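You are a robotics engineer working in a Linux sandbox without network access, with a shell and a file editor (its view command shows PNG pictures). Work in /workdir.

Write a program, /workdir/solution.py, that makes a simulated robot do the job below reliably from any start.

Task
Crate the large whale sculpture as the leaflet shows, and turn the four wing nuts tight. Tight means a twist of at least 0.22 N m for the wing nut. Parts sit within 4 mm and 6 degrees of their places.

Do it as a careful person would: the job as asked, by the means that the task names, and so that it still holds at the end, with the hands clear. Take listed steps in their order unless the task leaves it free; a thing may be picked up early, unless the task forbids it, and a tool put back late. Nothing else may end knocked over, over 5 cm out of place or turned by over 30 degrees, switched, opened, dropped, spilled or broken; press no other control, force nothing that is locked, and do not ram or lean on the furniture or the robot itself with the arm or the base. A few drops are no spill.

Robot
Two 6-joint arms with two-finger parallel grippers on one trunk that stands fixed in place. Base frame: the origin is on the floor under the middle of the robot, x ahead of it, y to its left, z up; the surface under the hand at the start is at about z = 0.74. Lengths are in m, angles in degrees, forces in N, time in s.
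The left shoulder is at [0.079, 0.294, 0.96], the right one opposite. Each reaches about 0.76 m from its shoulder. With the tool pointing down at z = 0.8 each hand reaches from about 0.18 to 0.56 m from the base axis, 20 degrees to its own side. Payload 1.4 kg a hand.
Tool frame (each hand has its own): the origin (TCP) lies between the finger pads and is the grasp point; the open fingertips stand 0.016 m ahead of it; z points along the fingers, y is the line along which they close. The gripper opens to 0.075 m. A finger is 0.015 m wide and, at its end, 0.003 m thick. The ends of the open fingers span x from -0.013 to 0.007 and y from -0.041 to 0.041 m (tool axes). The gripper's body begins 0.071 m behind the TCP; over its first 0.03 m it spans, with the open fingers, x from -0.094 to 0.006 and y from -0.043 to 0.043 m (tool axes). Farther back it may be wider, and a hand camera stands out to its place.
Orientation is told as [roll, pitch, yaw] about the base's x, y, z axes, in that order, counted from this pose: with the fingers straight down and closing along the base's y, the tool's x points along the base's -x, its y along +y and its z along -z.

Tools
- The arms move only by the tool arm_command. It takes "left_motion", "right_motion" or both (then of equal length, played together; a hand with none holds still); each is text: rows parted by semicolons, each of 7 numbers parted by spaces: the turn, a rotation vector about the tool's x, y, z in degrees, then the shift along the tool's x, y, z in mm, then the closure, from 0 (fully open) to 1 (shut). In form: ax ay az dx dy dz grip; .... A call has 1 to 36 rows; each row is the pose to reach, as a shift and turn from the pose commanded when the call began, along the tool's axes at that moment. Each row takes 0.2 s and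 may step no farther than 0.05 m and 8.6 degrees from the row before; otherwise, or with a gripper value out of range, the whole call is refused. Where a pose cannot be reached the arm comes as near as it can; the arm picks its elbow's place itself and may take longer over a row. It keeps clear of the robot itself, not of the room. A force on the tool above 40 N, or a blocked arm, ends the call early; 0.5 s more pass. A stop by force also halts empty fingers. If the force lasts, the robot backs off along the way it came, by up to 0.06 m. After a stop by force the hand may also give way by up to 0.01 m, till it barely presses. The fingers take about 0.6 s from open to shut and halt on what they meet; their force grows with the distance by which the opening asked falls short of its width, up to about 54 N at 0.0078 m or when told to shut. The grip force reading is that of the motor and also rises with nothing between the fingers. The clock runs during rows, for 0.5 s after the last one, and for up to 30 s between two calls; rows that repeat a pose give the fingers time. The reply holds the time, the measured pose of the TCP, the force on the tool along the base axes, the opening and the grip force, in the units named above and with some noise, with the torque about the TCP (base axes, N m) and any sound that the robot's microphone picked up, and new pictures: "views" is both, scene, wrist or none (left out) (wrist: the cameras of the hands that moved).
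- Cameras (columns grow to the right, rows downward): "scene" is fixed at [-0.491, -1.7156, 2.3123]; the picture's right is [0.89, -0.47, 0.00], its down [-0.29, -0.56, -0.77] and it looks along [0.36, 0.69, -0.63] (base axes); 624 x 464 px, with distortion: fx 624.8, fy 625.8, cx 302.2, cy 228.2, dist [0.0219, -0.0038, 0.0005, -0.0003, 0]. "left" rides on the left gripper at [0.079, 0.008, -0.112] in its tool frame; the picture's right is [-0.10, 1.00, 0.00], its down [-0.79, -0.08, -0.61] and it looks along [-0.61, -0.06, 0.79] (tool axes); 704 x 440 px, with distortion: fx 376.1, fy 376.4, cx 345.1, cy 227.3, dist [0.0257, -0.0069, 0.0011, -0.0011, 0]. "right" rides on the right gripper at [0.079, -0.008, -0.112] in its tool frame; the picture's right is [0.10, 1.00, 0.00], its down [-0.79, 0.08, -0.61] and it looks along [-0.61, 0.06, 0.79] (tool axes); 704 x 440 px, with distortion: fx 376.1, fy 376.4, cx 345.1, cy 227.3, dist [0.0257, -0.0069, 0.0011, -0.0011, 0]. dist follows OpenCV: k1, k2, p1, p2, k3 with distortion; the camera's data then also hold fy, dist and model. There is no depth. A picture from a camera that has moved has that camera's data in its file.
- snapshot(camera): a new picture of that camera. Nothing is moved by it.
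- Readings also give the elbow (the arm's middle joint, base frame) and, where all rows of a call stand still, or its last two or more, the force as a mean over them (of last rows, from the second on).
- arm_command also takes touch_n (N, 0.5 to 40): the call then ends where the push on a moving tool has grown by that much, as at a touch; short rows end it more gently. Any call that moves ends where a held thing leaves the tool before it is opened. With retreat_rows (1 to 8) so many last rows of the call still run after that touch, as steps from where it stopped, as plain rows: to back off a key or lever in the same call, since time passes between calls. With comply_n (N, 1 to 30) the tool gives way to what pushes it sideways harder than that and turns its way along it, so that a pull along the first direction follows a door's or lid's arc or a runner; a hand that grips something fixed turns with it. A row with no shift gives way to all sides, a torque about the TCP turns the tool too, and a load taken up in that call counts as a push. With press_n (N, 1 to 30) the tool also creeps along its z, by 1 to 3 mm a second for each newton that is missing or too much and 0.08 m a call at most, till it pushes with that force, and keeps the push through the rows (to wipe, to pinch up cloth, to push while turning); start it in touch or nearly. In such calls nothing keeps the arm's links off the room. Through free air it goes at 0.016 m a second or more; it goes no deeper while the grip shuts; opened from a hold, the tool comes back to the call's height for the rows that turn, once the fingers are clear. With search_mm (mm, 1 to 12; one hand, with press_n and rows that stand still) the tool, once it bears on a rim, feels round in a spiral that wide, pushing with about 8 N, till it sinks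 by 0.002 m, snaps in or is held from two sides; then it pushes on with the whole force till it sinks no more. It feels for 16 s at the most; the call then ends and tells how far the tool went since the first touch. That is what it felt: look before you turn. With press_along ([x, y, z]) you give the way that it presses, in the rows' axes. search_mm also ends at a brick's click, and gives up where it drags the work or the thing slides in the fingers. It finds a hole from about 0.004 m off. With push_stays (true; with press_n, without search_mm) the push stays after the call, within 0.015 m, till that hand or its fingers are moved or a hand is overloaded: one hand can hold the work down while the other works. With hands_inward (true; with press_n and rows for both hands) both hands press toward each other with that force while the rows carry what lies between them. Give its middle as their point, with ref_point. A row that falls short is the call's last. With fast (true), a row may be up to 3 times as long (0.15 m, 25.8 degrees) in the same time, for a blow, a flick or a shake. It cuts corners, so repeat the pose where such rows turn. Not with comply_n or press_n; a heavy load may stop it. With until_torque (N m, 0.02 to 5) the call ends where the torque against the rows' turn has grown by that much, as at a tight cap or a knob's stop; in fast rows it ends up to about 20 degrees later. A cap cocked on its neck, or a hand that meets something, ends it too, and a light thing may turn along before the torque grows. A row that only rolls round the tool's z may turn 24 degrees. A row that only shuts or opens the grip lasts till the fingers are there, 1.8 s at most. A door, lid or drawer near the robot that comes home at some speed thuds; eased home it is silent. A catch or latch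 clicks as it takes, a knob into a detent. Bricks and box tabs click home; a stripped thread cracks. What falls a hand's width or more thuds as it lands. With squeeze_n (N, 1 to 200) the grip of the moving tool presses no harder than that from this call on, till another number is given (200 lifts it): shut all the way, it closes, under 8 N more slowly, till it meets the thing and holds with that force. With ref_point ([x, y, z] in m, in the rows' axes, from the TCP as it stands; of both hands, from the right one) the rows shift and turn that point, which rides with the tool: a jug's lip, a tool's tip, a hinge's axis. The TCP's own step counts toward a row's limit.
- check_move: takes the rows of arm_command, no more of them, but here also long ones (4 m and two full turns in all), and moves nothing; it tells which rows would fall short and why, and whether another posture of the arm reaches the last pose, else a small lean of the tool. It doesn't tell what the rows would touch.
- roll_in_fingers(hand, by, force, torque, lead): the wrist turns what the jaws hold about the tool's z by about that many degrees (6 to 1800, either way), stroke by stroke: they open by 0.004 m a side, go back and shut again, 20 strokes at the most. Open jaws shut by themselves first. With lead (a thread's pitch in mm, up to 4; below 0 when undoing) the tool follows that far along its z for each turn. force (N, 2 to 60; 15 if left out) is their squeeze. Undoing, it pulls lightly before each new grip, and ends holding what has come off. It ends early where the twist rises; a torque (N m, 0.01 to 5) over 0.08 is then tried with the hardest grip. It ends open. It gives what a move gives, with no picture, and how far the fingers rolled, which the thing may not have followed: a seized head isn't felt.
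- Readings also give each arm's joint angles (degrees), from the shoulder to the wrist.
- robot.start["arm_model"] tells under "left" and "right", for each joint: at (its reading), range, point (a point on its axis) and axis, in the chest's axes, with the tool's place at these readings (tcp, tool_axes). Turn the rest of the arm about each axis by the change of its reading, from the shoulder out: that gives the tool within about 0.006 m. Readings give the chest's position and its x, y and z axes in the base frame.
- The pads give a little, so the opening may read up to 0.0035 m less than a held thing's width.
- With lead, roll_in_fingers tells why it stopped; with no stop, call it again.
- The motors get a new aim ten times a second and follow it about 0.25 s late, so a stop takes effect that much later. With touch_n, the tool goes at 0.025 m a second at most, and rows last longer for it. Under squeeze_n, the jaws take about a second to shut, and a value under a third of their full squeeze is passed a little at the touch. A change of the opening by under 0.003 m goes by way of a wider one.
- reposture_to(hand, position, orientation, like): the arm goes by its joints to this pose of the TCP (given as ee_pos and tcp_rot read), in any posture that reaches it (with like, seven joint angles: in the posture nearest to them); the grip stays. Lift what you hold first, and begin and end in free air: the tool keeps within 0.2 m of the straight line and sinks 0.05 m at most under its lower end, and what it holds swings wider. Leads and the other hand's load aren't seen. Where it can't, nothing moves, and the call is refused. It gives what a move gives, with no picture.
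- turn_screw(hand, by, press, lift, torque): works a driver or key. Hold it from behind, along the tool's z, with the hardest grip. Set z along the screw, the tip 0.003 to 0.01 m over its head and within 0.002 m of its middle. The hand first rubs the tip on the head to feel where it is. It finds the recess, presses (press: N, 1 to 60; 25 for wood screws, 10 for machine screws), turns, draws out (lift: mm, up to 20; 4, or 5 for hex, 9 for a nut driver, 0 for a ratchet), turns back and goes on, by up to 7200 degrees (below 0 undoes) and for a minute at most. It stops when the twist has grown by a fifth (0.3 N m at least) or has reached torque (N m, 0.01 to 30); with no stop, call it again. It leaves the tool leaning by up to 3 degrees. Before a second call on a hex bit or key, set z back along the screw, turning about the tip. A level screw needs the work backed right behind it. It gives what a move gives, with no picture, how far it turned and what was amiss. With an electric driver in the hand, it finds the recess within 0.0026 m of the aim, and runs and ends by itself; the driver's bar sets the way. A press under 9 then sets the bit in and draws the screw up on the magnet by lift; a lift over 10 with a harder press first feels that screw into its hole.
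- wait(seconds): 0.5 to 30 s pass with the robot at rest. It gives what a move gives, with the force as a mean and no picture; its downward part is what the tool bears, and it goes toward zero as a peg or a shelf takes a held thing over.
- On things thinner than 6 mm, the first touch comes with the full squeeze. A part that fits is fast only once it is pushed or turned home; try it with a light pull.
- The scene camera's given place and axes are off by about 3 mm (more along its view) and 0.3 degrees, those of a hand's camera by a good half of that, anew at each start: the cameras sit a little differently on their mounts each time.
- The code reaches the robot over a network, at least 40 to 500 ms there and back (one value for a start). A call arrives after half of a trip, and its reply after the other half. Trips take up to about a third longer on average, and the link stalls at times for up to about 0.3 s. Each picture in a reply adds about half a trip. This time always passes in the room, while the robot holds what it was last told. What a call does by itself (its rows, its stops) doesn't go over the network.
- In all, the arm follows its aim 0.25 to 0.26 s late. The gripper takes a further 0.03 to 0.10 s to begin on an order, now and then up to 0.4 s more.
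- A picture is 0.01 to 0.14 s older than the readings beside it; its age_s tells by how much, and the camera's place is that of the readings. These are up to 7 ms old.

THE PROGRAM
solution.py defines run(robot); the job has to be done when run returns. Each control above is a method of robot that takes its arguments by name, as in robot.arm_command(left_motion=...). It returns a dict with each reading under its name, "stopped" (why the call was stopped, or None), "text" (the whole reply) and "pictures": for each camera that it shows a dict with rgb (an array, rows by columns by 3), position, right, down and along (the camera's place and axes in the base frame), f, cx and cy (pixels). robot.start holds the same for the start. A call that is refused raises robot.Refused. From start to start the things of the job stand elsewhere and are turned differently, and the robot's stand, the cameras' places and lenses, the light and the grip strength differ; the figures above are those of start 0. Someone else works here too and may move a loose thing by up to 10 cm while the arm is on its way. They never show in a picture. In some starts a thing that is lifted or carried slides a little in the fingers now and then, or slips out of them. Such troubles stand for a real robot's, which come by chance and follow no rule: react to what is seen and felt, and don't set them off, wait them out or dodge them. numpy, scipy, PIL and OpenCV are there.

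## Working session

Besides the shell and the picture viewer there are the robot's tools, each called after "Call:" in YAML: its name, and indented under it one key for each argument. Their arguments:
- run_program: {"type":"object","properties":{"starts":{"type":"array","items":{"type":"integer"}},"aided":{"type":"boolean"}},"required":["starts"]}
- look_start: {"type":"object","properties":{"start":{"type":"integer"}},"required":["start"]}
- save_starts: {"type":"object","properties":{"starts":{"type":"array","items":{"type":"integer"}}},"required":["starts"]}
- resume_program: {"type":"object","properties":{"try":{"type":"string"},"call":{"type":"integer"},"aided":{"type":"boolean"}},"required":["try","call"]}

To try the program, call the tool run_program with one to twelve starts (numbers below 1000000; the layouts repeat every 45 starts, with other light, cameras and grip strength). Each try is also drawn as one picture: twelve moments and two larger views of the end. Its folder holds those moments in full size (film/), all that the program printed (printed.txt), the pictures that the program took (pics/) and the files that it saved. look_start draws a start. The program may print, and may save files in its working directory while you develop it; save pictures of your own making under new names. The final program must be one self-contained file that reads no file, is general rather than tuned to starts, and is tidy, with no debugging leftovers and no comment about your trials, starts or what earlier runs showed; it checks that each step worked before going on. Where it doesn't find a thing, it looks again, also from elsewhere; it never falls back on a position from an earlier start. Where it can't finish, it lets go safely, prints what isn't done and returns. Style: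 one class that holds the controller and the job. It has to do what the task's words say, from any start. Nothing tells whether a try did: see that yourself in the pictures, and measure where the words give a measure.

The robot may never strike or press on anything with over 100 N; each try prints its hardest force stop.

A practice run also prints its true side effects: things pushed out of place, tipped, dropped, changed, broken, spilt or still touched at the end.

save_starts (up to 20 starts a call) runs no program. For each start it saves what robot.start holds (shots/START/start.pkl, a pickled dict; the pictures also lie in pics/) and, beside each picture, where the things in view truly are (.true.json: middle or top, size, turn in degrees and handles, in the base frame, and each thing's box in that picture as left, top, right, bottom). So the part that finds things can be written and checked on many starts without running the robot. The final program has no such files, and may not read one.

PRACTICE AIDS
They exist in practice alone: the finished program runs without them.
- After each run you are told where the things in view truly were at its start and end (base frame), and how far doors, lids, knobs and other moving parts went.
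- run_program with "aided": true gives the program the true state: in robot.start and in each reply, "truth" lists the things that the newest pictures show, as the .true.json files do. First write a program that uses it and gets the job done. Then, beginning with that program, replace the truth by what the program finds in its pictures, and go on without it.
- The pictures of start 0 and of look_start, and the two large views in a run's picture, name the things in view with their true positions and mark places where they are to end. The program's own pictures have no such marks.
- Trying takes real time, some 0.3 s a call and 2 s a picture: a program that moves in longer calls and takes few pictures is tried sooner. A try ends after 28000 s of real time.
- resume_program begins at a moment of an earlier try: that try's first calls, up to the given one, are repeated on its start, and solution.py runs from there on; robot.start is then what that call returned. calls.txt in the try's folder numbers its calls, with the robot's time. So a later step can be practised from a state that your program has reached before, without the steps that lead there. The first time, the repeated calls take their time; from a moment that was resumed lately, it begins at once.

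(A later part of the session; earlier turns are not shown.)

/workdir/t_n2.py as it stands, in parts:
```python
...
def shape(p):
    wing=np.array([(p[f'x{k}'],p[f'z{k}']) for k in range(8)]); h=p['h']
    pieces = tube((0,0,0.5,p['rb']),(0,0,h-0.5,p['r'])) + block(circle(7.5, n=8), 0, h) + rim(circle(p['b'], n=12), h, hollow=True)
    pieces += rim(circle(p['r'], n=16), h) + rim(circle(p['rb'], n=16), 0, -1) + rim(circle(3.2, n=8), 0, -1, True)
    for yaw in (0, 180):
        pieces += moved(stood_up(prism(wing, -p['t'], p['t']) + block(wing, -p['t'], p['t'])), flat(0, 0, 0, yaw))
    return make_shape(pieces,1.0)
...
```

Call:
run_program:
  starts: [225,226,227,228,229,230,231,232,233,234,235,236]
  aided: false

```text
start 225: the program ran to its end; ended at 2346 s after 1099 calls; force stops 0; side effects: none; picture: runs/044_start225/film.png
truly, at the start (base frame, m): foam cradle middle [0.523, 0.049, 0.758], turned -131.0 degrees; foam cradle middle [0.533, -0.057, 0.758], turned 141.0 degrees; large whale sculpture middle [0.522, 0.321, 0.761], turned 130.0 degrees; corner post middle [0.22, -0.189, 0.761], turned 0.0 degrees; corner post middle [0.259, -0.316, 0.787], turned -165.0 degrees; corner post middle [0.234, -0.094, 0.787], turned -15.0 degrees; corner post middle [0.497, -0.261, 0.787], turned 44.0 degrees; long slat middle [0.29, 0.24, 0.768], turned -3.0 degrees; long slat middle [0.288, 0.206, 0.768], turned -3.0 degrees; long slat middle [0.286, 0.173, 0.768], turned -3.0 degrees; long slat middle [0.285, 0.139, 0.768], turned -3.0 degrees; short slat middle [0.278, 0.417, 0.768], turned 22.0 degrees; short slat middle [0.291, 0.386, 0.768], turned 22.0 degrees; short slat middle [0.304, 0.354, 0.768], turned 22.0 degrees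; short slat middle [0.316, 0.323, 0.768], turned 22.0 degrees; crate lid middle [0.367, -0.54, 0.756], turned 0.0 degrees
truly, at the end (base frame, m): foam cradle middle [0.359, -0.039, 0.779], turned 0.0 degrees; foam cradle middle [0.36, -0.126, 0.779], turned 0.0 degrees; large whale sculpture middle [0.359, -0.061, 0.802], turned -90.0 degrees; corner post middle [0.423, 0.056, 0.808], turned -90.0 degrees; corner post middle [0.297, -0.18, 0.808], turned 0.0 degrees; corner post middle [0.297, 0.056, 0.808], turned -91.0 degrees; corner post middle [0.423, -0.179, 0.808], turned 90.0 degrees; long slat middle [0.297, -0.063, 0.788], turned -90.0 degrees; long slat middle [0.288, 0.206, 0.768], turned -3.0 degrees; long slat middle [0.423, -0.062, 0.788], turned -90.0 degrees; long slat middle [0.285, 0.139, 0.768], turned -3.0 degrees; short slat middle [0.454, 0.193, 0.762], turned -90.0 degrees; short slat middle [0.454, 0.344, 0.762], turned 105.0 degrees; short slat middle [0.229, -0.008, 0.762], turned -75.0 degrees; short slat middle [0.404, 0.369, 0.762], turned -75.0 degrees; crate lid middle [0.367, -0.54, 0.756], turned 0.0 degrees
posts: something near the post has moved
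lower slats: the short slat does not go into its place
lower slats: the short slat does not go into its place
lower slats: the short slat does not go into its place
lower slats: the short slat does not go into its place
lower slats: the short slat does not go into its place
lower slats: the short slat does not go into its place
lower slats: the short slat does not go into its place
lower slats: the short slat does not go into its place
lower slats: the short slat does not go into its place
lower slats: the short slat does not go into its place
lower slats: the short slat does not go into its place
lower slats: the short slat does not go into its place
Giving up: the lower slats could not be put right
Not done: lower slats, upper slats, lid, wing nuts
[1099 2346] end cpu 345 wall 4671

start 226: the program ran to its end; ended at 1866 s after 802 calls; force stops 0; side effects: none; picture: runs/044_start226/film.png
truly, at the start (base frame, m): foam cradle middle [0.517, -0.397, 0.758], turned -135.0 degrees; foam cradle middle [0.538, -0.072, 0.758], turned 78.0 degrees; large whale sculpture middle [0.541, 0.097, 0.761], turned -169.0 degrees; corner post middle [0.278, -0.2, 0.787], turned 169.0 degrees; corner post middle [0.343, -0.349, 0.787], turned 6.0 degrees; corner post middle [0.225, -0.24, 0.787], turned -3.0 degrees; corner post middle [0.283, -0.373, 0.787], turned 163.0 degrees; long slat middle [0.314, 0.141, 0.768], turned -2.0 degrees; long slat middle [0.312, 0.108, 0.768], turned -2.0 degrees; long slat middle [0.311, 0.074, 0.768], turned -2.0 degrees; long slat middle [0.31, 0.04, 0.768], turned -2.0 degrees; short slat middle [0.334, 0.315, 0.768], turned 19.0 degrees; short slat middle [0.345, 0.283, 0.768], turned 19.0 degrees;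 short slat middle [0.355, 0.251, 0.768], turned 19.0 degrees; short slat middle [0.366, 0.218, 0.768], turned 19.0 degrees; crate lid middle [0.461, -0.561, 0.756], turned -4.0 degrees
truly, at the end (base frame, m): foam cradle middle [0.408, -0.139, 0.779], turned 180.0 degrees; foam cradle middle [0.408, -0.226, 0.779], turned 0.0 degrees; large whale sculpture middle [0.408, -0.162, 0.801], turned -90.0 degrees; corner post middle [0.471, -0.044, 0.808], turned 180.0 degrees; corner post middle [0.471, -0.279, 0.808], turned 89.0 degrees; corner post middle [0.345, -0.28, 0.808], turned 0.0 degrees; corner post middle [0.345, -0.044, 0.808], turned -90.0 degrees; long slat middle [0.472, -0.162, 0.833], turned 90.0 degrees; long slat middle [0.345, -0.162, 0.833], turned 90.0 degrees; long slat middle [0.471, -0.162, 0.788], turned -90.0 degrees; long slat middle [0.345, -0.162, 0.788], turned 90.0 degrees; short slat middle [0.408, -0.044, 0.788], turned 0.0 degrees; short slat middle [0.408, -0.044, 0.833], turned 0.0 degrees; short slat middle [0.407, -0.28, 0.833], turned 1.0 degrees; short slat middle [0.409, -0.28, 0.788], turned 1.0 degrees; crate lid middle [0.409, -0.162, 0.872], turned 90.0 degrees
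The whale is crated and the four wing nuts are tight.
[802 1866] end cpu 179 wall 3939

start 227: the program ran to its end; ended at 1938 s after 911 calls; force stops 0; side effects: none; picture: runs/044_start227/film.png
truly, at the start (base frame, m): foam cradle middle [0.632, -0.163, 0.758], turned -172.0 degrees; foam cradle middle [0.704, -0.122, 0.758], turned -102.0 degrees; large whale sculpture middle [0.6, 0.168, 0.761], turned 44.0 degrees; corner post middle [0.65, -0.22, 0.787], turned -64.0 degrees; corner post middle [0.541, -0.39, 0.787], turned 78.0 degrees; corner post middle [0.304, -0.233, 0.787], turned 170.0 degrees; corner post middle [0.648, -0.08, 0.787], turned 16.0 degrees; long slat middle [0.366, 0.144, 0.768], turned 1.0 degrees; long slat middle [0.367, 0.11, 0.768], turned 1.0 degrees; long slat middle [0.367, 0.076, 0.768], turned 1.0 degrees; long slat middle [0.368, 0.042, 0.768], turned 1.0 degrees; short slat middle [0.336, 0.335, 0.768], turned 13.0 degrees; short slat middle [0.344, 0.302, 0.768], turned 13.0 degrees; short slat middle [0.352, 0.269, 0.768], turned 13.0 degrees; short slat middle [0.359, 0.235, 0.768], turned 13.0 degrees; crate lid middle [0.561, -0.564, 0.756], turned 175.0 degrees
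truly, at the end (base frame, m): foam cradle middle [0.459, -0.14, 0.779], turned 180.0 degrees; foam cradle middle [0.459, -0.227, 0.779], turned 180.0 degrees; large whale sculpture middle [0.459, -0.163, 0.801], turned -88.0 degrees; corner post middle [0.395, -0.281, 0.808], turned 0.0 degrees; corner post middle [0.521, -0.281, 0.808], turned 90.0 degrees; corner post middle [0.523, -0.045, 0.808], turned -179.0 degrees; corner post middle [0.396, -0.044, 0.808], turned -90.0 degrees; long slat middle [0.522, -0.163, 0.788], turned 89.0 degrees; long slat middle [0.522, -0.163, 0.833], turned 89.0 degrees; long slat middle [0.396, -0.163, 0.833], turned 90.0 degrees; long slat middle [0.396, -0.163, 0.788], turned -90.0 degrees; short slat middle [0.461, -0.045, 0.833], turned 0.0 degrees; short slat middle [0.459, -0.281, 0.833], turned 180.0 degrees; short slat middle [0.46, -0.044, 0.788], turned -1.0 degrees; short slat middle [0.458, -0.281, 0.788], turned 0.0 degrees; crate lid middle [0.459, -0.164, 0.872], turned -91.0 degrees
posts: the right arm was stopped on its way: it fell short
posts: something near the post has moved
upper slats: something near the short slat has moved
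wing nuts: the fingers did not get hold of the nut
The whale is crated and the four wing nuts are tight.
[911 1938] end cpu 213 wall 3880

start 228: the program ran to its end; ended at 1706 s after 785 calls; force stops 0; side effects: none; picture: runs/044_start228/film.png
truly, at the start (base frame, m): foam cradle middle [0.573, -0.148, 0.758], turned 25.0 degrees; foam cradle middle [0.555, -0.075, 0.758], turned 59.0 degrees; large whale sculpture middle [0.569, 0.064, 0.761], turned -169.0 degrees; corner post middle [0.287, -0.275, 0.787], turned 153.0 degrees; corner post middle [0.424, -0.353, 0.787], turned -130.0 degrees; corner post middle [0.517, -0.35, 0.787], turned 71.0 degrees; corner post middle [0.241, -0.424, 0.787], turned -150.0 degrees; long slat middle [0.344, 0.138, 0.768], turned 0.0 degrees; long slat middle [0.344, 0.104, 0.768], turned 0.0 degrees; long slat middle [0.344, 0.07, 0.768], turned 0.0 degrees; long slat middle [0.344, 0.036, 0.768], turned 0.0 degrees; short slat middle [0.375, 0.319, 0.768], turned -18.0 degrees; short slat middle [0.365, 0.287, 0.768], turned -18.0 degrees; short slat middle [0.354, 0.255, 0.768], turned -18.0 degrees; short slat middle [0.343, 0.223, 0.768], turned -18.0 degrees; crate lid middle [0.485, -0.54, 0.756], turned 2.0 degrees
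truly, at the end (base frame, m): foam cradle middle [0.408, -0.14, 0.779], turned 0.0 degrees; foam cradle middle [0.408, -0.227, 0.779], turned 0.0 degrees; large whale sculpture middle [0.408, -0.162, 0.802], turned -90.0 degrees; corner post middle [0.345, -0.28, 0.808], turned 0.0 degrees; corner post middle [0.345, -0.044, 0.808], turned -90.0 degrees; corner post middle [0.471, -0.28, 0.808], turned 89.0 degrees; corner post middle [0.472, -0.045, 0.808], turned 179.0 degrees; long slat middle [0.345, -0.162, 0.833], turned 90.0 degrees; long slat middle [0.471, -0.163, 0.833], turned 90.0 degrees; long slat middle [0.345, -0.163, 0.788], turned 90.0 degrees; long slat middle [0.471, -0.163, 0.788], turned -90.0 degrees; short slat middle [0.407, -0.28, 0.833], turned -180.0 degrees; short slat middle [0.408, -0.044, 0.788], turned 0.0 degrees; short slat middle [0.408, -0.044, 0.833], turned 0.0 degrees; short slat middle [0.408, -0.28, 0.788], turned -180.0 degrees; crate lid middle [0.407, -0.162, 0.872], turned 90.0 degrees
The whale is crated and the four wing nuts are tight.
[785 1706] end cpu 157 wall 3725

start 229: the program ran to its end; ended at 2131 s after 703 calls; force stops 0; side effects: none; picture: runs/044_start229/film.png
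truly, at the start (base frame, m): foam cradle middle [0.639, -0.202, 0.758], turned -104.0 degrees; foam cradle middle [0.52, -0.288, 0.758], turned 167.0 degrees; large whale sculpture middle [0.675, 0.162, 0.761], turned 12.0 degrees; corner post middle [0.379, -0.366, 0.787], turned -31.0 degrees; corner post middle [0.44, -0.274, 0.787], turned 110.0 degrees; corner post middle [0.677, -0.116, 0.787], turned -80.0 degrees; corner post middle [0.694, 0.028, 0.787], turned 25.0 degrees; long slat middle [0.455, 0.228, 0.768], turned -2.0 degrees; long slat middle [0.454, 0.194, 0.768], turned -2.0 degrees; long slat middle [0.453, 0.16, 0.768], turned -2.0 degrees; long slat middle [0.451, 0.126, 0.768], turned -2.0 degrees; short slat middle [0.417, 0.43, 0.768], turned 3.0 degrees; short slat middle [0.419, 0.396, 0.768], turned 3.0 degrees; short slat middle [0.421, 0.362, 0.768], turned 3.0 degrees; short slat middle [0.423, 0.328, 0.768], turned 3.0 degrees; crate lid middle [0.572, -0.478, 0.756], turned 2.0 degrees
truly, at the end (base frame, m): foam cradle middle [0.509, -0.127, 0.779], turned -180.0 degrees; foam cradle middle [0.509, -0.04, 0.779], turned -180.0 degrees; large whale sculpture middle [0.509, -0.066, 0.801], turned -90.0 degrees; corner post middle [0.573, -0.18, 0.808], turned 90.0 degrees; corner post middle [0.571, 0.055, 0.809], turned -180.0 degrees; corner post middle [0.445, 0.055, 0.808], turned -88.0 degrees; corner post middle [0.446, -0.181, 0.809], turned 1.0 degrees; long slat middle [0.446, -0.063, 0.833], turned -90.0 degrees; long slat middle [0.446, -0.063, 0.788], turned -90.0 degrees; long slat middle [0.572, -0.062, 0.788], turned 90.0 degrees; long slat middle [0.572, -0.062, 0.833], turned 90.0 degrees; short slat middle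 [0.51, -0.181, 0.833], turned -179.0 degrees; short slat middle [0.509, 0.055, 0.833], turned 0.0 degrees; short slat middle [0.508, 0.056, 0.788], turned 0.0 degrees; short slat middle [0.509, -0.18, 0.788], turned 0.0 degrees; crate lid middle [0.509, -0.063, 0.872], turned 91.0 degrees
upper slats: the fingers did not get hold of the nut
wing nuts: a nut cannot be found
wing nuts: a nut cannot be found
wing nuts: a nut cannot be found
Giving up: the wing nuts could not be put right
Not done: wing nuts
[703 2131] end cpu 879 wall 3825

start 230: the program ran to its end; ended at 2214 s after 884 calls; force stops 0; side effects: none; picture: runs/044_start230/film.png
truly, at the start (base frame, m): foam cradle middle [0.572, -0.201, 0.758], turned -139.0 degrees; foam cradle middle [0.569, -0.298, 0.758], turned -11.0 degrees; large whale sculpture middle [0.517, 0.297, 0.761], turned -85.0 degrees; corner post middle [0.226, -0.35, 0.787], turned 44.0 degrees; corner post middle [0.461, -0.314, 0.787], turned 81.0 degrees; corner post middle [0.349, -0.317, 0.787], turned 167.0 degrees; corner post middle [0.253, -0.264, 0.787], turned -73.0 degrees; long slat middle [0.326, 0.184, 0.768], turned 4.0 degrees; long slat middle [0.328, 0.15, 0.768], turned 4.0 degrees; long slat middle [0.331, 0.116, 0.768], turned 4.0 degrees; long slat middle [0.333, 0.082, 0.768], turned 4.0 degrees; short slat middle [0.264, 0.366, 0.768], turned 16.0 degrees; short slat middle [0.273, 0.334, 0.768], turned 16.0 degrees; short slat middle [0.282, 0.301, 0.768], turned 16.0 degrees; short slat middle [0.291, 0.268, 0.768], turned 16.0 degrees; crate lid middle [0.476, -0.537, 0.756], turned 91.0 degrees
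truly, at the end (base frame, m): foam cradle middle [0.409, -0.176, 0.779], turned 180.0 degrees; foam cradle middle [0.41, -0.089, 0.779], turned 0.0 degrees; large whale sculpture middle [0.41, -0.112, 0.801], turned -91.0 degrees; corner post middle [0.346, -0.23, 0.808], turned 0.0 degrees; corner post middle [0.472, -0.23, 0.808], turned 90.0 degrees; corner post middle [0.473, 0.006, 0.808], turned 180.0 degrees; corner post middle [0.346, 0.006, 0.808], turned -90.0 degrees; long slat middle [0.346, -0.112, 0.833], turned -90.0 degrees; long slat middle [0.472, -0.112, 0.833], turned 90.0 degrees; long slat middle [0.346, -0.113, 0.788], turned 90.0 degrees; long slat middle [0.472, -0.112, 0.788], turned 90.0 degrees; short slat middle [0.409, -0.23, 0.833], turned -180.0 degrees; short slat middle [0.409, 0.006, 0.833], turned 0.0 degrees; short slat middle [0.41, -0.229, 0.788], turned -180.0 degrees; short slat middle [0.41, 0.006, 0.788], turned 0.0 degrees; crate lid middle [0.409, -0.111, 0.872], turned 90.0 degrees
posts: the post has slipped out of the fingers
The whale is crated and the four wing nuts are tight.
[884 2214] end cpu 181 wall 4221

start 231: the program ran to its end; ended at 1773 s after 911 calls; force stops 0; side effects: none; picture: runs/044_start231/film.png
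truly, at the start (base frame, m): foam cradle middle [0.693, 0.051, 0.758], turned -91.0 degrees; foam cradle middle [0.662, -0.144, 0.758], turned 129.0 degrees; large whale sculpture middle [0.668, 0.376, 0.761], turned 64.0 degrees; corner post middle [0.317, -0.147, 0.787], turned 39.0 degrees; corner post middle [0.638, -0.047, 0.787], turned 114.0 degrees; corner post middle [0.383, -0.152, 0.787], turned 119.0 degrees; corner post middle [0.441, -0.245, 0.787], turned 2.0 degrees; long slat middle [0.451, 0.268, 0.768], turned -4.0 degrees; long slat middle [0.449, 0.234, 0.768], turned -4.0 degrees; long slat middle [0.446, 0.2, 0.768], turned -4.0 degrees; long slat middle [0.444, 0.166, 0.768], turned -4.0 degrees; short slat middle [0.461, 0.44, 0.768], turned 22.0 degrees; short slat middle [0.474, 0.409, 0.768], turned 22.0 degrees; short slat middle [0.487, 0.377, 0.768], turned 22.0 degrees; short slat middle [0.499, 0.346, 0.768], turned 22.0 degrees; crate lid middle [0.648, -0.377, 0.756], turned -86.0 degrees
truly, at the end (base frame, m): foam cradle middle [0.509, 0.01, 0.779], turned 0.0 degrees; foam cradle middle [0.509, -0.076, 0.779], turned 0.0 degrees; large whale sculpture middle [0.509, -0.012, 0.801], turned -90.0 degrees; corner post middle [0.445, -0.13, 0.808], turned 0.0 degrees; corner post middle [0.571, -0.13, 0.808], turned 90.0 degrees; corner post middle [0.573, 0.106, 0.808], turned -180.0 degrees; corner post middle [0.447, 0.106, 0.808], turned -91.0 degrees; long slat middle [0.446, -0.012, 0.833], turned -90.0 degrees; long slat middle [0.572, -0.012, 0.833], turned -90.0 degrees; long slat middle [0.446, -0.012, 0.788], turned -91.0 degrees; long slat middle [0.572, -0.012, 0.788], turned -90.0 degrees; short slat middle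 [0.508, -0.13, 0.788], turned 0.0 degrees; short slat middle [0.511, 0.106, 0.788], turned 0.0 degrees; short slat middle [0.508, -0.13, 0.833], turned 0.0 degrees; short slat middle [0.51, 0.105, 0.833], turned 0.0 degrees; crate lid middle [0.508, -0.011, 0.872], turned -90.0 degrees
wing nuts: the hand has strayed from a nut
The whale is crated and the four wing nuts are tight.
[911 1773] end cpu 175 wall 3691

start 232: the program ran to its end; ended at 1801 s after 796 calls; force stops 0; side effects: none; picture: runs/044_start232/film.png
truly, at the start (base frame, m): foam cradle middle [0.586, 0.155, 0.758], turned 105.0 degrees; foam cradle middle [0.623, -0.034, 0.758], turned -82.0 degrees; large whale sculpture middle [0.628, 0.326, 0.761], turned -22.0 degrees; corner post middle [0.503, -0.21, 0.787], turned -33.0 degrees; corner post middle [0.306, -0.102, 0.787], turned -180.0 degrees; corner post middle [0.609, -0.173, 0.787], turned -91.0 degrees; corner post middle [0.584, -0.236, 0.787], turned -9.0 degrees; long slat middle [0.382, 0.284, 0.768], turned -2.0 degrees; long slat middle [0.381, 0.25, 0.768], turned -2.0 degrees; long slat middle [0.38, 0.216, 0.768], turned -2.0 degrees; long slat middle [0.379, 0.182, 0.768], turned -2.0 degrees; short slat middle [0.345, 0.487, 0.768], turned 6.0 degrees; short slat middle [0.349, 0.454, 0.768], turned 6.0 degrees; short slat middle [0.352, 0.42, 0.768], turned 6.0 degrees; short slat middle [0.356, 0.386, 0.768], turned 6.0 degrees; crate lid middle [0.527, -0.43, 0.756], turned 104.0 degrees
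truly, at the end (base frame, m): foam cradle middle [0.458, 0.01, 0.779], turned 180.0 degrees; foam cradle middle [0.458, -0.076, 0.779], turned 0.0 degrees; large whale sculpture middle [0.458, -0.013, 0.801], turned -90.0 degrees; corner post middle [0.397, 0.106, 0.808], turned -90.0 degrees; corner post middle [0.522, 0.105, 0.808], turned 180.0 degrees; corner post middle [0.395, -0.13, 0.808], turned 0.0 degrees; corner post middle [0.522, -0.13, 0.808], turned 90.0 degrees; long slat middle [0.396, -0.013, 0.788], turned -90.0 degrees; long slat middle [0.522, -0.012, 0.833], turned -90.0 degrees; long slat middle [0.396, -0.013, 0.833], turned -90.0 degrees; long slat middle [0.522, -0.012, 0.788], turned 90.0 degrees; short slat middle [0.459, -0.13, 0.788], turned 0.0 degrees; short slat middle [0.458, -0.13, 0.833], turned 0.0 degrees; short slat middle [0.459, 0.106, 0.833], turned 0.0 degrees; short slat middle [0.459, 0.106, 0.788], turned 0.0 degrees; crate lid middle [0.458, -0.013, 0.872], turned 90.0 degrees
wing nuts: the nut is not where it was
The whale is crated and the four wing nuts are tight.
[796 1800] end cpu 163 wall 3824

start 233: the program ran to its end; ended at 1657 s after 771 calls; force stops 0; side effects: none; picture: runs/044_start233/film.png
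truly, at the start (base frame, m): foam cradle middle [0.561, 0.03, 0.758], turned 168.0 degrees; foam cradle middle [0.53, -0.169, 0.758], turned 77.0 degrees; large whale sculpture middle [0.601, 0.342, 0.761], turned -160.0 degrees; corner post middle [0.434, -0.201, 0.787], turned -114.0 degrees; corner post middle [0.34, -0.238, 0.787], turned 93.0 degrees; corner post middle [0.579, -0.341, 0.787], turned -77.0 degrees; corner post middle [0.61, -0.145, 0.787], turned 56.0 degrees; long slat middle [0.323, 0.275, 0.768], turned 0.0 degrees; long slat middle [0.323, 0.241, 0.768], turned 0.0 degrees; long slat middle [0.323, 0.207, 0.768], turned 0.0 degrees; long slat middle [0.323, 0.173, 0.768], turned 0.0 degrees; short slat middle [0.411, 0.459, 0.768], turned -5.0 degrees; short slat middle [0.408, 0.425, 0.768], turned -5.0 degrees; short slat middle [0.406, 0.392, 0.768], turned -5.0 degrees; short slat middle [0.403, 0.358, 0.768], turned -5.0 degrees; crate lid middle [0.369, -0.463, 0.756], turned -179.0 degrees
truly, at the end (base frame, m): foam cradle middle [0.408, -0.076, 0.779], turned 180.0 degrees; foam cradle middle [0.408, 0.01, 0.779], turned 0.0 degrees; large whale sculpture middle [0.408, -0.012, 0.801], turned -90.0 degrees; corner post middle [0.345, 0.106, 0.808], turned -90.0 degrees; corner post middle [0.471, -0.13, 0.808], turned 90.0 degrees; corner post middle [0.345, -0.13, 0.808], turned 0.0 degrees; corner post middle [0.471, 0.106, 0.808], turned -180.0 degrees; long slat middle [0.471, -0.012, 0.833], turned -90.0 degrees; long slat middle [0.47, -0.012, 0.788], turned -90.0 degrees; long slat middle [0.345, -0.012, 0.788], turned -90.0 degrees; long slat middle [0.345, -0.012, 0.833], turned -90.0 degrees; short slat middle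 [0.408, 0.106, 0.788], turned 0.0 degrees; short slat middle [0.408, 0.106, 0.833], turned 0.0 degrees; short slat middle [0.407, -0.13, 0.833], turned 0.0 degrees; short slat middle [0.407, -0.13, 0.788], turned 0.0 degrees; crate lid middle [0.409, -0.012, 0.872], turned -90.0 degrees
The whale is crated and the four wing nuts are tight.
[771 1657] end cpu 144 wall 3446

start 234: the program ran to its end; ended at 1731 s after 803 calls; force stops 0; side effects: none; picture: runs/044_start234/film.png
truly, at the start (base frame, m): foam cradle middle [0.531, 0.187, 0.758], turned 92.0 degrees; foam cradle middle [0.584, -0.004, 0.758], turned 114.0 degrees; large whale sculpture middle [0.566, 0.338, 0.761], turned -106.0 degrees; corner post middle [0.262, -0.18, 0.787], turned 165.0 degrees; corner post middle [0.527, -0.162, 0.787], turned 78.0 degrees; corner post middle [0.41, -0.261, 0.787], turned -178.0 degrees; corner post middle [0.653, -0.266, 0.787], turned 35.0 degrees; long slat middle [0.334, 0.231, 0.768], turned 9.0 degrees; long slat middle [0.339, 0.198, 0.768], turned 9.0 degrees; long slat middle [0.344, 0.164, 0.768], turned 9.0 degrees; long slat middle [0.349, 0.13, 0.768], turned 9.0 degrees; short slat middle [0.328, 0.414, 0.768], turned 17.0 degrees; short slat middle [0.338, 0.381, 0.768], turned 17.0 degrees; short slat middle [0.348, 0.349, 0.768], turned 17.0 degrees; short slat middle [0.357, 0.316, 0.768], turned 17.0 degrees; crate lid middle [0.383, -0.475, 0.756], turned 171.0 degrees
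truly, at the end (base frame, m): foam cradle middle [0.409, -0.04, 0.779], turned 180.0 degrees; large whale sculpture middle [0.409, -0.064, 0.801], turned -91.0 degrees; corner post middle [0.473, 0.055, 0.808], turned 179.0 degrees; corner post middle [0.345, -0.181, 0.808], turned -1.0 degrees; corner post middle [0.347, 0.056, 0.808], turned -90.0 degrees; corner post middle [0.471, -0.181, 0.808], turned 89.0 degrees; long slat middle [0.347, -0.062, 0.788], turned -91.0 degrees; long slat middle [0.347, -0.062, 0.833], turned -90.0 degrees; long slat middle [0.472, -0.064, 0.833], turned 89.0 degrees; long slat middle [0.472, -0.064, 0.788], turned 90.0 degrees; short slat middle [0.41, 0.055, 0.833], turned 0.0 degrees; short slat middle [0.408, -0.181, 0.788], turned 180.0 degrees; short slat middle [0.408, -0.181, 0.833], turned 180.0 degrees; crate lid middle [0.41, -0.063, 0.872], turned -91.0 degrees; wing nut middle [0.473, 0.055, 0.875], turned -47.0 degrees; wing nut middle [0.471, -0.181, 0.875], turned -135.0 degrees
The whale is crated and the four wing nuts are tight.
[803 1731] end cpu 154 wall 3624

start 235: the program ran to its end; ended at 1909 s after 935 calls; force stops 0; side effects: none; picture: runs/044_start235/film.png
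truly, at the start (base frame, m): foam cradle middle [0.628, -0.168, 0.758], turned 57.0 degrees; foam cradle middle [0.607, -0.257, 0.758], turned -101.0 degrees; large whale sculpture middle [0.675, 0.2, 0.761], turned -90.0 degrees; corner post middle [0.369, -0.363, 0.787], turned -38.0 degrees; corner post middle [0.294, -0.215, 0.787], turned -60.0 degrees; corner post middle [0.324, -0.106, 0.787], turned 146.0 degrees; corner post middle [0.513, -0.404, 0.787], turned 173.0 degrees; long slat middle [0.382, 0.129, 0.768], turned -10.0 degrees; long slat middle [0.376, 0.095, 0.768], turned -10.0 degrees; long slat middle [0.371, 0.062, 0.768], turned -10.0 degrees; long slat middle [0.365, 0.028, 0.768], turned -10.0 degrees; short slat middle [0.463, 0.341, 0.768], turned 34.0 degrees; short slat middle [0.482, 0.313, 0.768], turned 34.0 degrees; short slat middle [0.501, 0.284, 0.768], turned 34.0 degrees; short slat middle [0.52, 0.256, 0.768], turned 34.0 degrees; crate lid middle [0.409, -0.586, 0.756], turned -160.0 degrees
truly, at the end (base frame, m): foam cradle middle [0.458, -0.141, 0.779], turned 0.0 degrees; large whale sculpture middle [0.458, -0.163, 0.802], turned -90.0 degrees; corner post middle [0.395, -0.281, 0.808], turned 0.0 degrees; corner post middle [0.396, -0.045, 0.808], turned -90.0 degrees; corner post middle [0.522, -0.045, 0.808], turned 180.0 degrees; corner post middle [0.521, -0.281, 0.808], turned 90.0 degrees; long slat middle [0.521, -0.163, 0.833], turned 90.0 degrees; long slat middle [0.395, -0.163, 0.788], turned 90.0 degrees; long slat middle [0.521, -0.163, 0.788], turned -90.0 degrees; long slat middle [0.396, -0.164, 0.833], turned 90.0 degrees; short slat middle [0.458, -0.281, 0.833], turned -180.0 degrees;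 short slat middle [0.459, -0.045, 0.833], turned 0.0 degrees; short slat middle [0.458, -0.281, 0.788], turned 0.0 degrees; short slat middle [0.46, -0.045, 0.788], turned 0.0 degrees; crate lid middle [0.459, -0.163, 0.872], turned -90.0 degrees; wing nut middle [0.522, -0.046, 0.875], turned 167.0 degrees
wing nuts: the nut is not where it was
wing nuts: the right arm was stopped on its way: it fell short
wing nuts: the fingers did not get hold of the nut
The whale is crated and the four wing nuts are tight.
[935 1909] end cpu 239 wall 3993

start 236: the program ran to its end; ended at 1665 s after 808 calls; force stops 0; side effects: none; picture: runs/044_start236/film.png
truly, at the start (base frame, m): foam cradle middle [0.656, 0.03, 0.758], turned -93.0 degrees; foam cradle middle [0.617, -0.093, 0.758], turned -55.0 degrees; large whale sculpture middle [0.632, 0.222, 0.761], turned -169.0 degrees; corner post middle [0.28, -0.298, 0.787], turned 123.0 degrees; corner post middle [0.271, -0.176, 0.787], turned 106.0 degrees; corner post middle [0.605, -0.18, 0.787], turned 114.0 degrees; corner post middle [0.632, -0.302, 0.787], turned 153.0 degrees; long slat middle [0.377, 0.18, 0.768], turned 2.0 degrees; long slat middle [0.378, 0.146, 0.768], turned 2.0 degrees; long slat middle [0.379, 0.112, 0.768], turned 2.0 degrees; long slat middle [0.38, 0.078, 0.768], turned 2.0 degrees; short slat middle [0.379, 0.368, 0.768], turned 6.0 degrees; short slat middle [0.383, 0.334, 0.768], turned 6.0 degrees; short slat middle [0.386, 0.3, 0.768], turned 6.0 degrees; short slat middle [0.389, 0.266, 0.768], turned 6.0 degrees; crate lid middle [0.421, -0.535, 0.756], turned -151.0 degrees
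truly, at the end (base frame, m): foam cradle middle [0.459, -0.089, 0.779], turned 180.0 degrees; foam cradle middle [0.459, -0.176, 0.779], turned 180.0 degrees; large whale sculpture middle [0.459, -0.112, 0.801], turned -90.0 degrees; corner post middle [0.397, 0.006, 0.808], turned -90.0 degrees; corner post middle [0.397, -0.23, 0.808], turned 0.0 degrees; corner post middle [0.523, -0.23, 0.808], turned 90.0 degrees; corner post middle [0.523, 0.006, 0.808], turned 180.0 degrees; long slat middle [0.396, -0.113, 0.833], turned -90.0 degrees; long slat middle [0.523, -0.111, 0.833], turned 90.0 degrees; long slat middle [0.523, -0.111, 0.788], turned 90.0 degrees; long slat middle [0.397, -0.113, 0.788], turned 90.0 degrees; short slat middle [0.459, -0.23, 0.833], turned -180.0 degrees; short slat middle [0.459, 0.006, 0.833], turned 0.0 degrees; short slat middle [0.46, -0.23, 0.788], turned -180.0 degrees; short slat middle [0.459, 0.006, 0.788], turned 0.0 degrees; crate lid middle [0.46, -0.112, 0.872], turned -90.0 degrees
The whale is crated and the four wing nuts are tight.
[808 1665] end cpu 161 wall 3569
```

```bash
cd /workdir; grep "MOVE\|TROUBLE\|\] dip\|\] left" runs/044_start225/trace.txt | sed -n '/MOVE long/,$p' | cut -c1-150 | head -44; echo; grep "MOVE nut\|TROUBLE\|grip w\|settle\|detect nut" -A0 runs/044_start229/trace.txt | grep -v "^--" | sed -n '/MOVE nut/,$p' | cut -c1-150 | head -24; grep -A4 "detect nut" runs/044_start229/trace.txt | grep share | cut -c1-100 | head -20
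```

```text
[331 710] MOVE long slat (-71.5 234.5 -20.0|0.3 -0.0 177.1) r0/0:1.1 pinch [ 0.  0. 30.] to (63.0 0.0 0.0|0.0 0.0 90.0)
[350 761] dip (1, 1) [  1.1  -0.1 -12.8] [  1.1   0.9 -13.7] F [-2. -2. -1.] w 7.1
[355 771] left [-0.4 -0.1 -0. ] [-0.  -0.7 57.3] F [ 0.  0. -1.] w 16.1
[355 771] MOVE long slat (-69.6 302.5 -20.4|0.3 -0.0 177.3) l0/0:0.6 pinch [ 0.  0. 30.] to (-63.0 0.0 0.0|0.0 0.0 90.0)
[371 808] dip (1, 1) [  2.    0.3 -15.9] [  2.   -0.2 -16.2] F [-2.  3. -1.] w 7.4
[375 816] left [ 0.3  0.  -0. ] [-0.   0.3 57.3] F [ 0. -1. -1.] w 16.1
[375 816] MOVE short slat (-41.8 385.5 -19.0|0.5 0.0 21.9) l12/12v19:2.0 pinch [ 0.  0. 30.] to (0.0 118.0 0.0|0.0 0.0 0.0)
[391 852] dip (1, 1) [ 4.4 -0.3 -2.3] [ 4.4 -1.   0.3] F [-2.  2.  4.] w 7.1
[399 868] dip (1, -1) [ 5.7 -4.4 -3.4] [ 5.6 -4.9  0.4] F [ 0. -2.  5.] w 7.1
[406 884] dip (-1, 1) [-0.  -1.4  0.3] [-0.  -1.5  1.7] F [-2.  2.  5.] w 7.1
[413 898] dip (-1, -1) [-0.4 -0.4 -2.7] [-0.4 -0.8 -0.1] F [-1. -0.  5.] w 7.1
[420 913] dip (1, 1) [ 5.3  4.5 -2.2] [5.3 5.6 0.4] F [-2.  2.  4.] w 7.1
[427 928] dip (1, -1) [-3.6 -8.6  0.3] [-3.6 -9.1  0.2] F [ 0. -1.  6.] w 7.1
[427 928] TROUBLE RuntimeError('the short slat does not go into its place') put_in
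[435 945] MOVE short slat (-54.4 417.2 -18.8|0.5 -0.0 21.9) l12/12v19:2.7 pinch [ 0.  0. 30.] to (0.0 118.0 0.0|0.0 0.0 0.0)
[453 978] dip (1, 1) [-4.3 -1.8 -0.4] [-4.4 -3.8 -2.2] F [-2.  2.  7.] w 6.9
[460 993] dip (1, -1) [ 5.7 -5.7 -2.3] [ 5.6 -6.1  1.7] F [ 0. -1.  5.] w 6.9
[467 1008] dip (-1, 1) [-0.4 -0.8 -2.3] [-0.4 -2.1  1.1] F [-3.  2.  5.] w 6.9
[474 1023] dip (-1, -1) [-0.5 -0.6 -2. ] [-0.6 -1.1  1.9] F [-1. -1.  5.] w 6.9
[481 1038] dip (1, 1) [ 4.6  1.5 -0.8] [4.5 2.  2. ] F [-2.  2.  5.] w 6.9
[488 1054] dip (1, -1) [-4.4 -6.7  0.7] [-4.4 -7.5 -0. ] F [ 0. -2.  7.] w 6.9
[488 1054] TROUBLE RuntimeError('the short slat does not go into its place') put_in
[496 1070] MOVE short slat (46.6 430.2 -25.7|0.0 -0.0 -74.8) l24/24:0.8 pinch [ 0.  0. 30.] to (0.0 118.0 0.0|0.0 0.0 0.0)
[513 1109] dip (1, 1) [ 5.2 -1.6 -2. ] [ 5.2 -1.9  0.9] F [-3.  2.  5.] w 7.0
[520 1124] dip (1, -1) [  6.9 -11.5  -2.7] [  6.8 -12.6   2.1] F [ 0. -2.  4.] w 7.0
[527 1138] dip (-1, 1) [ 1.4 -0.8 -0.6] [ 1.4 -1.8  0.9] F [-2.  2.  5.] w 7.0
[534 1153] dip (-1, -1) [ 0.7 -3.1  0.1] [ 0.7 -4.2  1.9] F [ 1. -0.  7.] w 7.0
[541 1167] dip (1, 1) [ 4.8 -1.   0.8] [ 4.8 -0.8  1.6] F [-2.  2.  4.] w 7.0
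[548 1182] dip (1, -1) [  5.8 -12.9  -1.9] [  5.7 -14.3   2.7] F [-0. -2.  4.] w 7.0
[548 1182] TROUBLE RuntimeError('the short slat does not go into its place') put_in
[556 1199] MOVE short slat (-67.5 448.8 -18.7|0.4 -0.0 21.9) l0/0v38:2.9 pinch [ 0.  0. 30.] to (0.0 118.0 0.0|0.0 0.0 0.0)
[570 1229] dip (1, 1) [ 4.4 -2.4 -1.2] [ 4.4 -2.3  1.6] F [-2.  2.  6.] w 7.0
[578 1245] dip (-1, 1) [-1.5 -1.9  2.7] [-1.6 -1.4  1.3] F [-3.  1.  5.] w 7.0
[586 1261] dip (-1, -1) [-1.1  0.4 -0.4] [-1.1 -0.5  0.9] F [-0. -1.  5.] w 7.0
[593 1276] dip (1, 1) [ 4.1  1.6 -0.9] [4.1 1.8 1.3] F [-2.  2.  5.] w 7.0
[600 1291] dip (-1, 1) [-0.6 -1.8  0.6] [-0.6 -1.6  1.7] F [-3.  2.  5.] w 7.0
[607 1307] dip (-1, -1) [-1.6 -1.3  1.2] [-1.6 -1.8  1.9] F [ 1. -1.  6.] w 7.0
[607 1307] TROUBLE RuntimeError('the short slat does not go into its place') put_in
[615 1323] MOVE short slat (93.5 329.6 -25.7|-0.0 0.0 -105.4) l24/24:0.9 pinch [ 0.  0. 30.] to (0.0 118.0 0.0|0.0 0.0 0.0)
[630 1357] dip (1, 1) [ 5.1 -2.2 -1.8] [ 5.  -2.6  1.6] F [-3.  2.  5.] w 7.0
[637 1372] dip (1, -1) [  6.6 -12.7  -2.3] [  6.4 -13.7   2.8] F [ 0. -2.  4.] w 7.0
[644 1388] dip (-1, 1) [ 2.5 -2.8  0.3] [ 2.5 -3.3  1.7] F [-1.  2.  6.] w 7.0
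[651 1403] dip (-1, -1) [ 0.7 -0.7 -1.7] [ 0.6 -2.3  1.6] F [-1. -1.  5.] w 7.0
[658 1419] dip (1, 1) [ 4.9  0.4 -1.4] [4.9 1.1 1.7] F [-3.  2.  5.] w 7.0

[378 910] MOVE nut (207.3 -3.7 -25.6|-0.1 0.0 122.0) r50s58R*:16.8 pinch [14.5  0.  13.5] to (-155.0 5.0 -25.7|0.0 0.0 75.0)
[383 929] settle 1.51 in 0
[386 935] settle 0.79 in 2
[390 942] TROUBLE RuntimeError('the fingers did not get hold of the nut') carry
[395 956] detect nut 0.0s
[395 956] detect nut 0.0s
[395 956] detect nut 0.1s
[395 956] detect nut 0.0s
[403 974] detect nut 0.2s
[403 974] detect nut 0.0s
[403 974] detect nut 0.0s
[403 974] detect nut 6.3s
[403 974] detect nut 0.1s
[403 974] detect nut 0.1s
[403 974] detect nut 1.5s
[403 974] detect nut 1.6s
[412 1006] detect nut 0.3s
[412 1006] detect nut 0.1s
[412 1006] detect nut 0.1s
[412 1006] detect nut 10.3s
[412 1006] detect nut 0.3s
[412 1006] detect nut 0.2s
[412 1006] detect nut 2.7s
[412 1006] detect nut 2.6s
      (207.0 -2.7 -25.6|-0.1 0.0 122.0) share 0.91 merit 52 lead 52 
      (82.9 -185.4 -25.9|-0.1 0.0 106.1) share 0.89 merit 44 lead 44 
      (-137.6 -76.9 -25.8|-0.0 -0.0 90.8) share 0.86 merit 44 lead 44 
      (-140.4 93.4 -25.9|0.0 -0.0 100.7) share 0.91 merit 35 lead 35
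[397 959]   track right base ok share 0.88 seen 35 sur 1 [-0.35  0.62  0.35  0.05 -0.02  0.11]
[399 965]   track right base ok share 0.80 seen 119 sur 8 [ 2.36 -1.68  0.37 -0.13 -0.19 -0.26]
[401 971]   track right base ok share 0.83 seen 53 sur 3 [ 1.01  1.18  0.22  0.13 -0.12 -0.06]
[403 974]   track right base ok share 0.84 seen 59 sur 2 [ 0.31 -0.24 -0.49 -0.06 -0.01 -0.01]
[405 990]   track right base ok share 0.83 seen 142 sur 1 [ 0.75  0.11  0.4  -0.01 -0.11  0.03]
[407 993]   track right base ok share 0.83 seen 147 sur 1 [-0.24 -0.1  -0.12 -0.05  0.02  0.03]
[409 996]   track right base ok share 0.81 seen 146 sur 1 [ 0.25  0.16  0.25 -0.   -0.05  0.02]
[412 1006]   track left base ok share 0.85 seen 202 sur 7 [ 2.    1.92 -0.03  0.03 -0.06  0.27]
[414 1027]   track left base ok share 0.94 seen 180 sur 1 [-0.76 -0.76  0.04 -0.05  0.05 -0.09]
[416 1033]   track left base ok share 0.93 seen 276 sur 1 [ 1.15  0.7   0.07  0.02 -0.06  0.16]
[418 1036]   track left base ok share 0.96 seen 239 sur 0 [-0.37 -0.27 -0.04 -0.03  0.05 -0.  ]
[425 1085]   track right base ok share 0.82 seen 295 sur 3 [-0.3  -0.44 -0.15 -0.13 -0.04  0.17]
[427 1089]   track right base ok share 0.97 seen 213 sur 1 [ 0.54  0.09  0.59  0.   -0.11  0.05]
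[429 1093]   track right base ok share 0.94 seen 288 sur 2 [ 0.24  0.47  0.22 -0.05 -0.08  0.18]
[431 1098]   track right base ok share 0.97 seen 153 sur 0 [-0.31  0.05 -0.32 -0.04  0.02  0.05]
[435 1140]   track left base ok share 0.91 seen 161 sur 0 [-0.32 -0.03 -0.27  0.02  0.03 -0.02]
```

```bash
cd /workdir; ls runs/044_start225/film | tail -3; python - <<'E'
import cv2,glob,numpy as np
ims=[]
for s in range(225,237):
    f=cv2.imread(f'/workdir/runs/044_start{s}/film.png'); h,w=f.shape[:2]
    if s==225: print(f.shape)
    if s in (225,229):
        ims.append(cv2.resize(f[int(h*0.55):],None,fx=1500/w,fy=1500/w,interpolation=cv2.INTER_AREA))
cv2.imwrite('/workdir/tmp/b.png',np.vstack(ims))
E
```

```text
09_1709s.png
10_2001s.png
11_2346s.png
(1000, 1280, 3)
```

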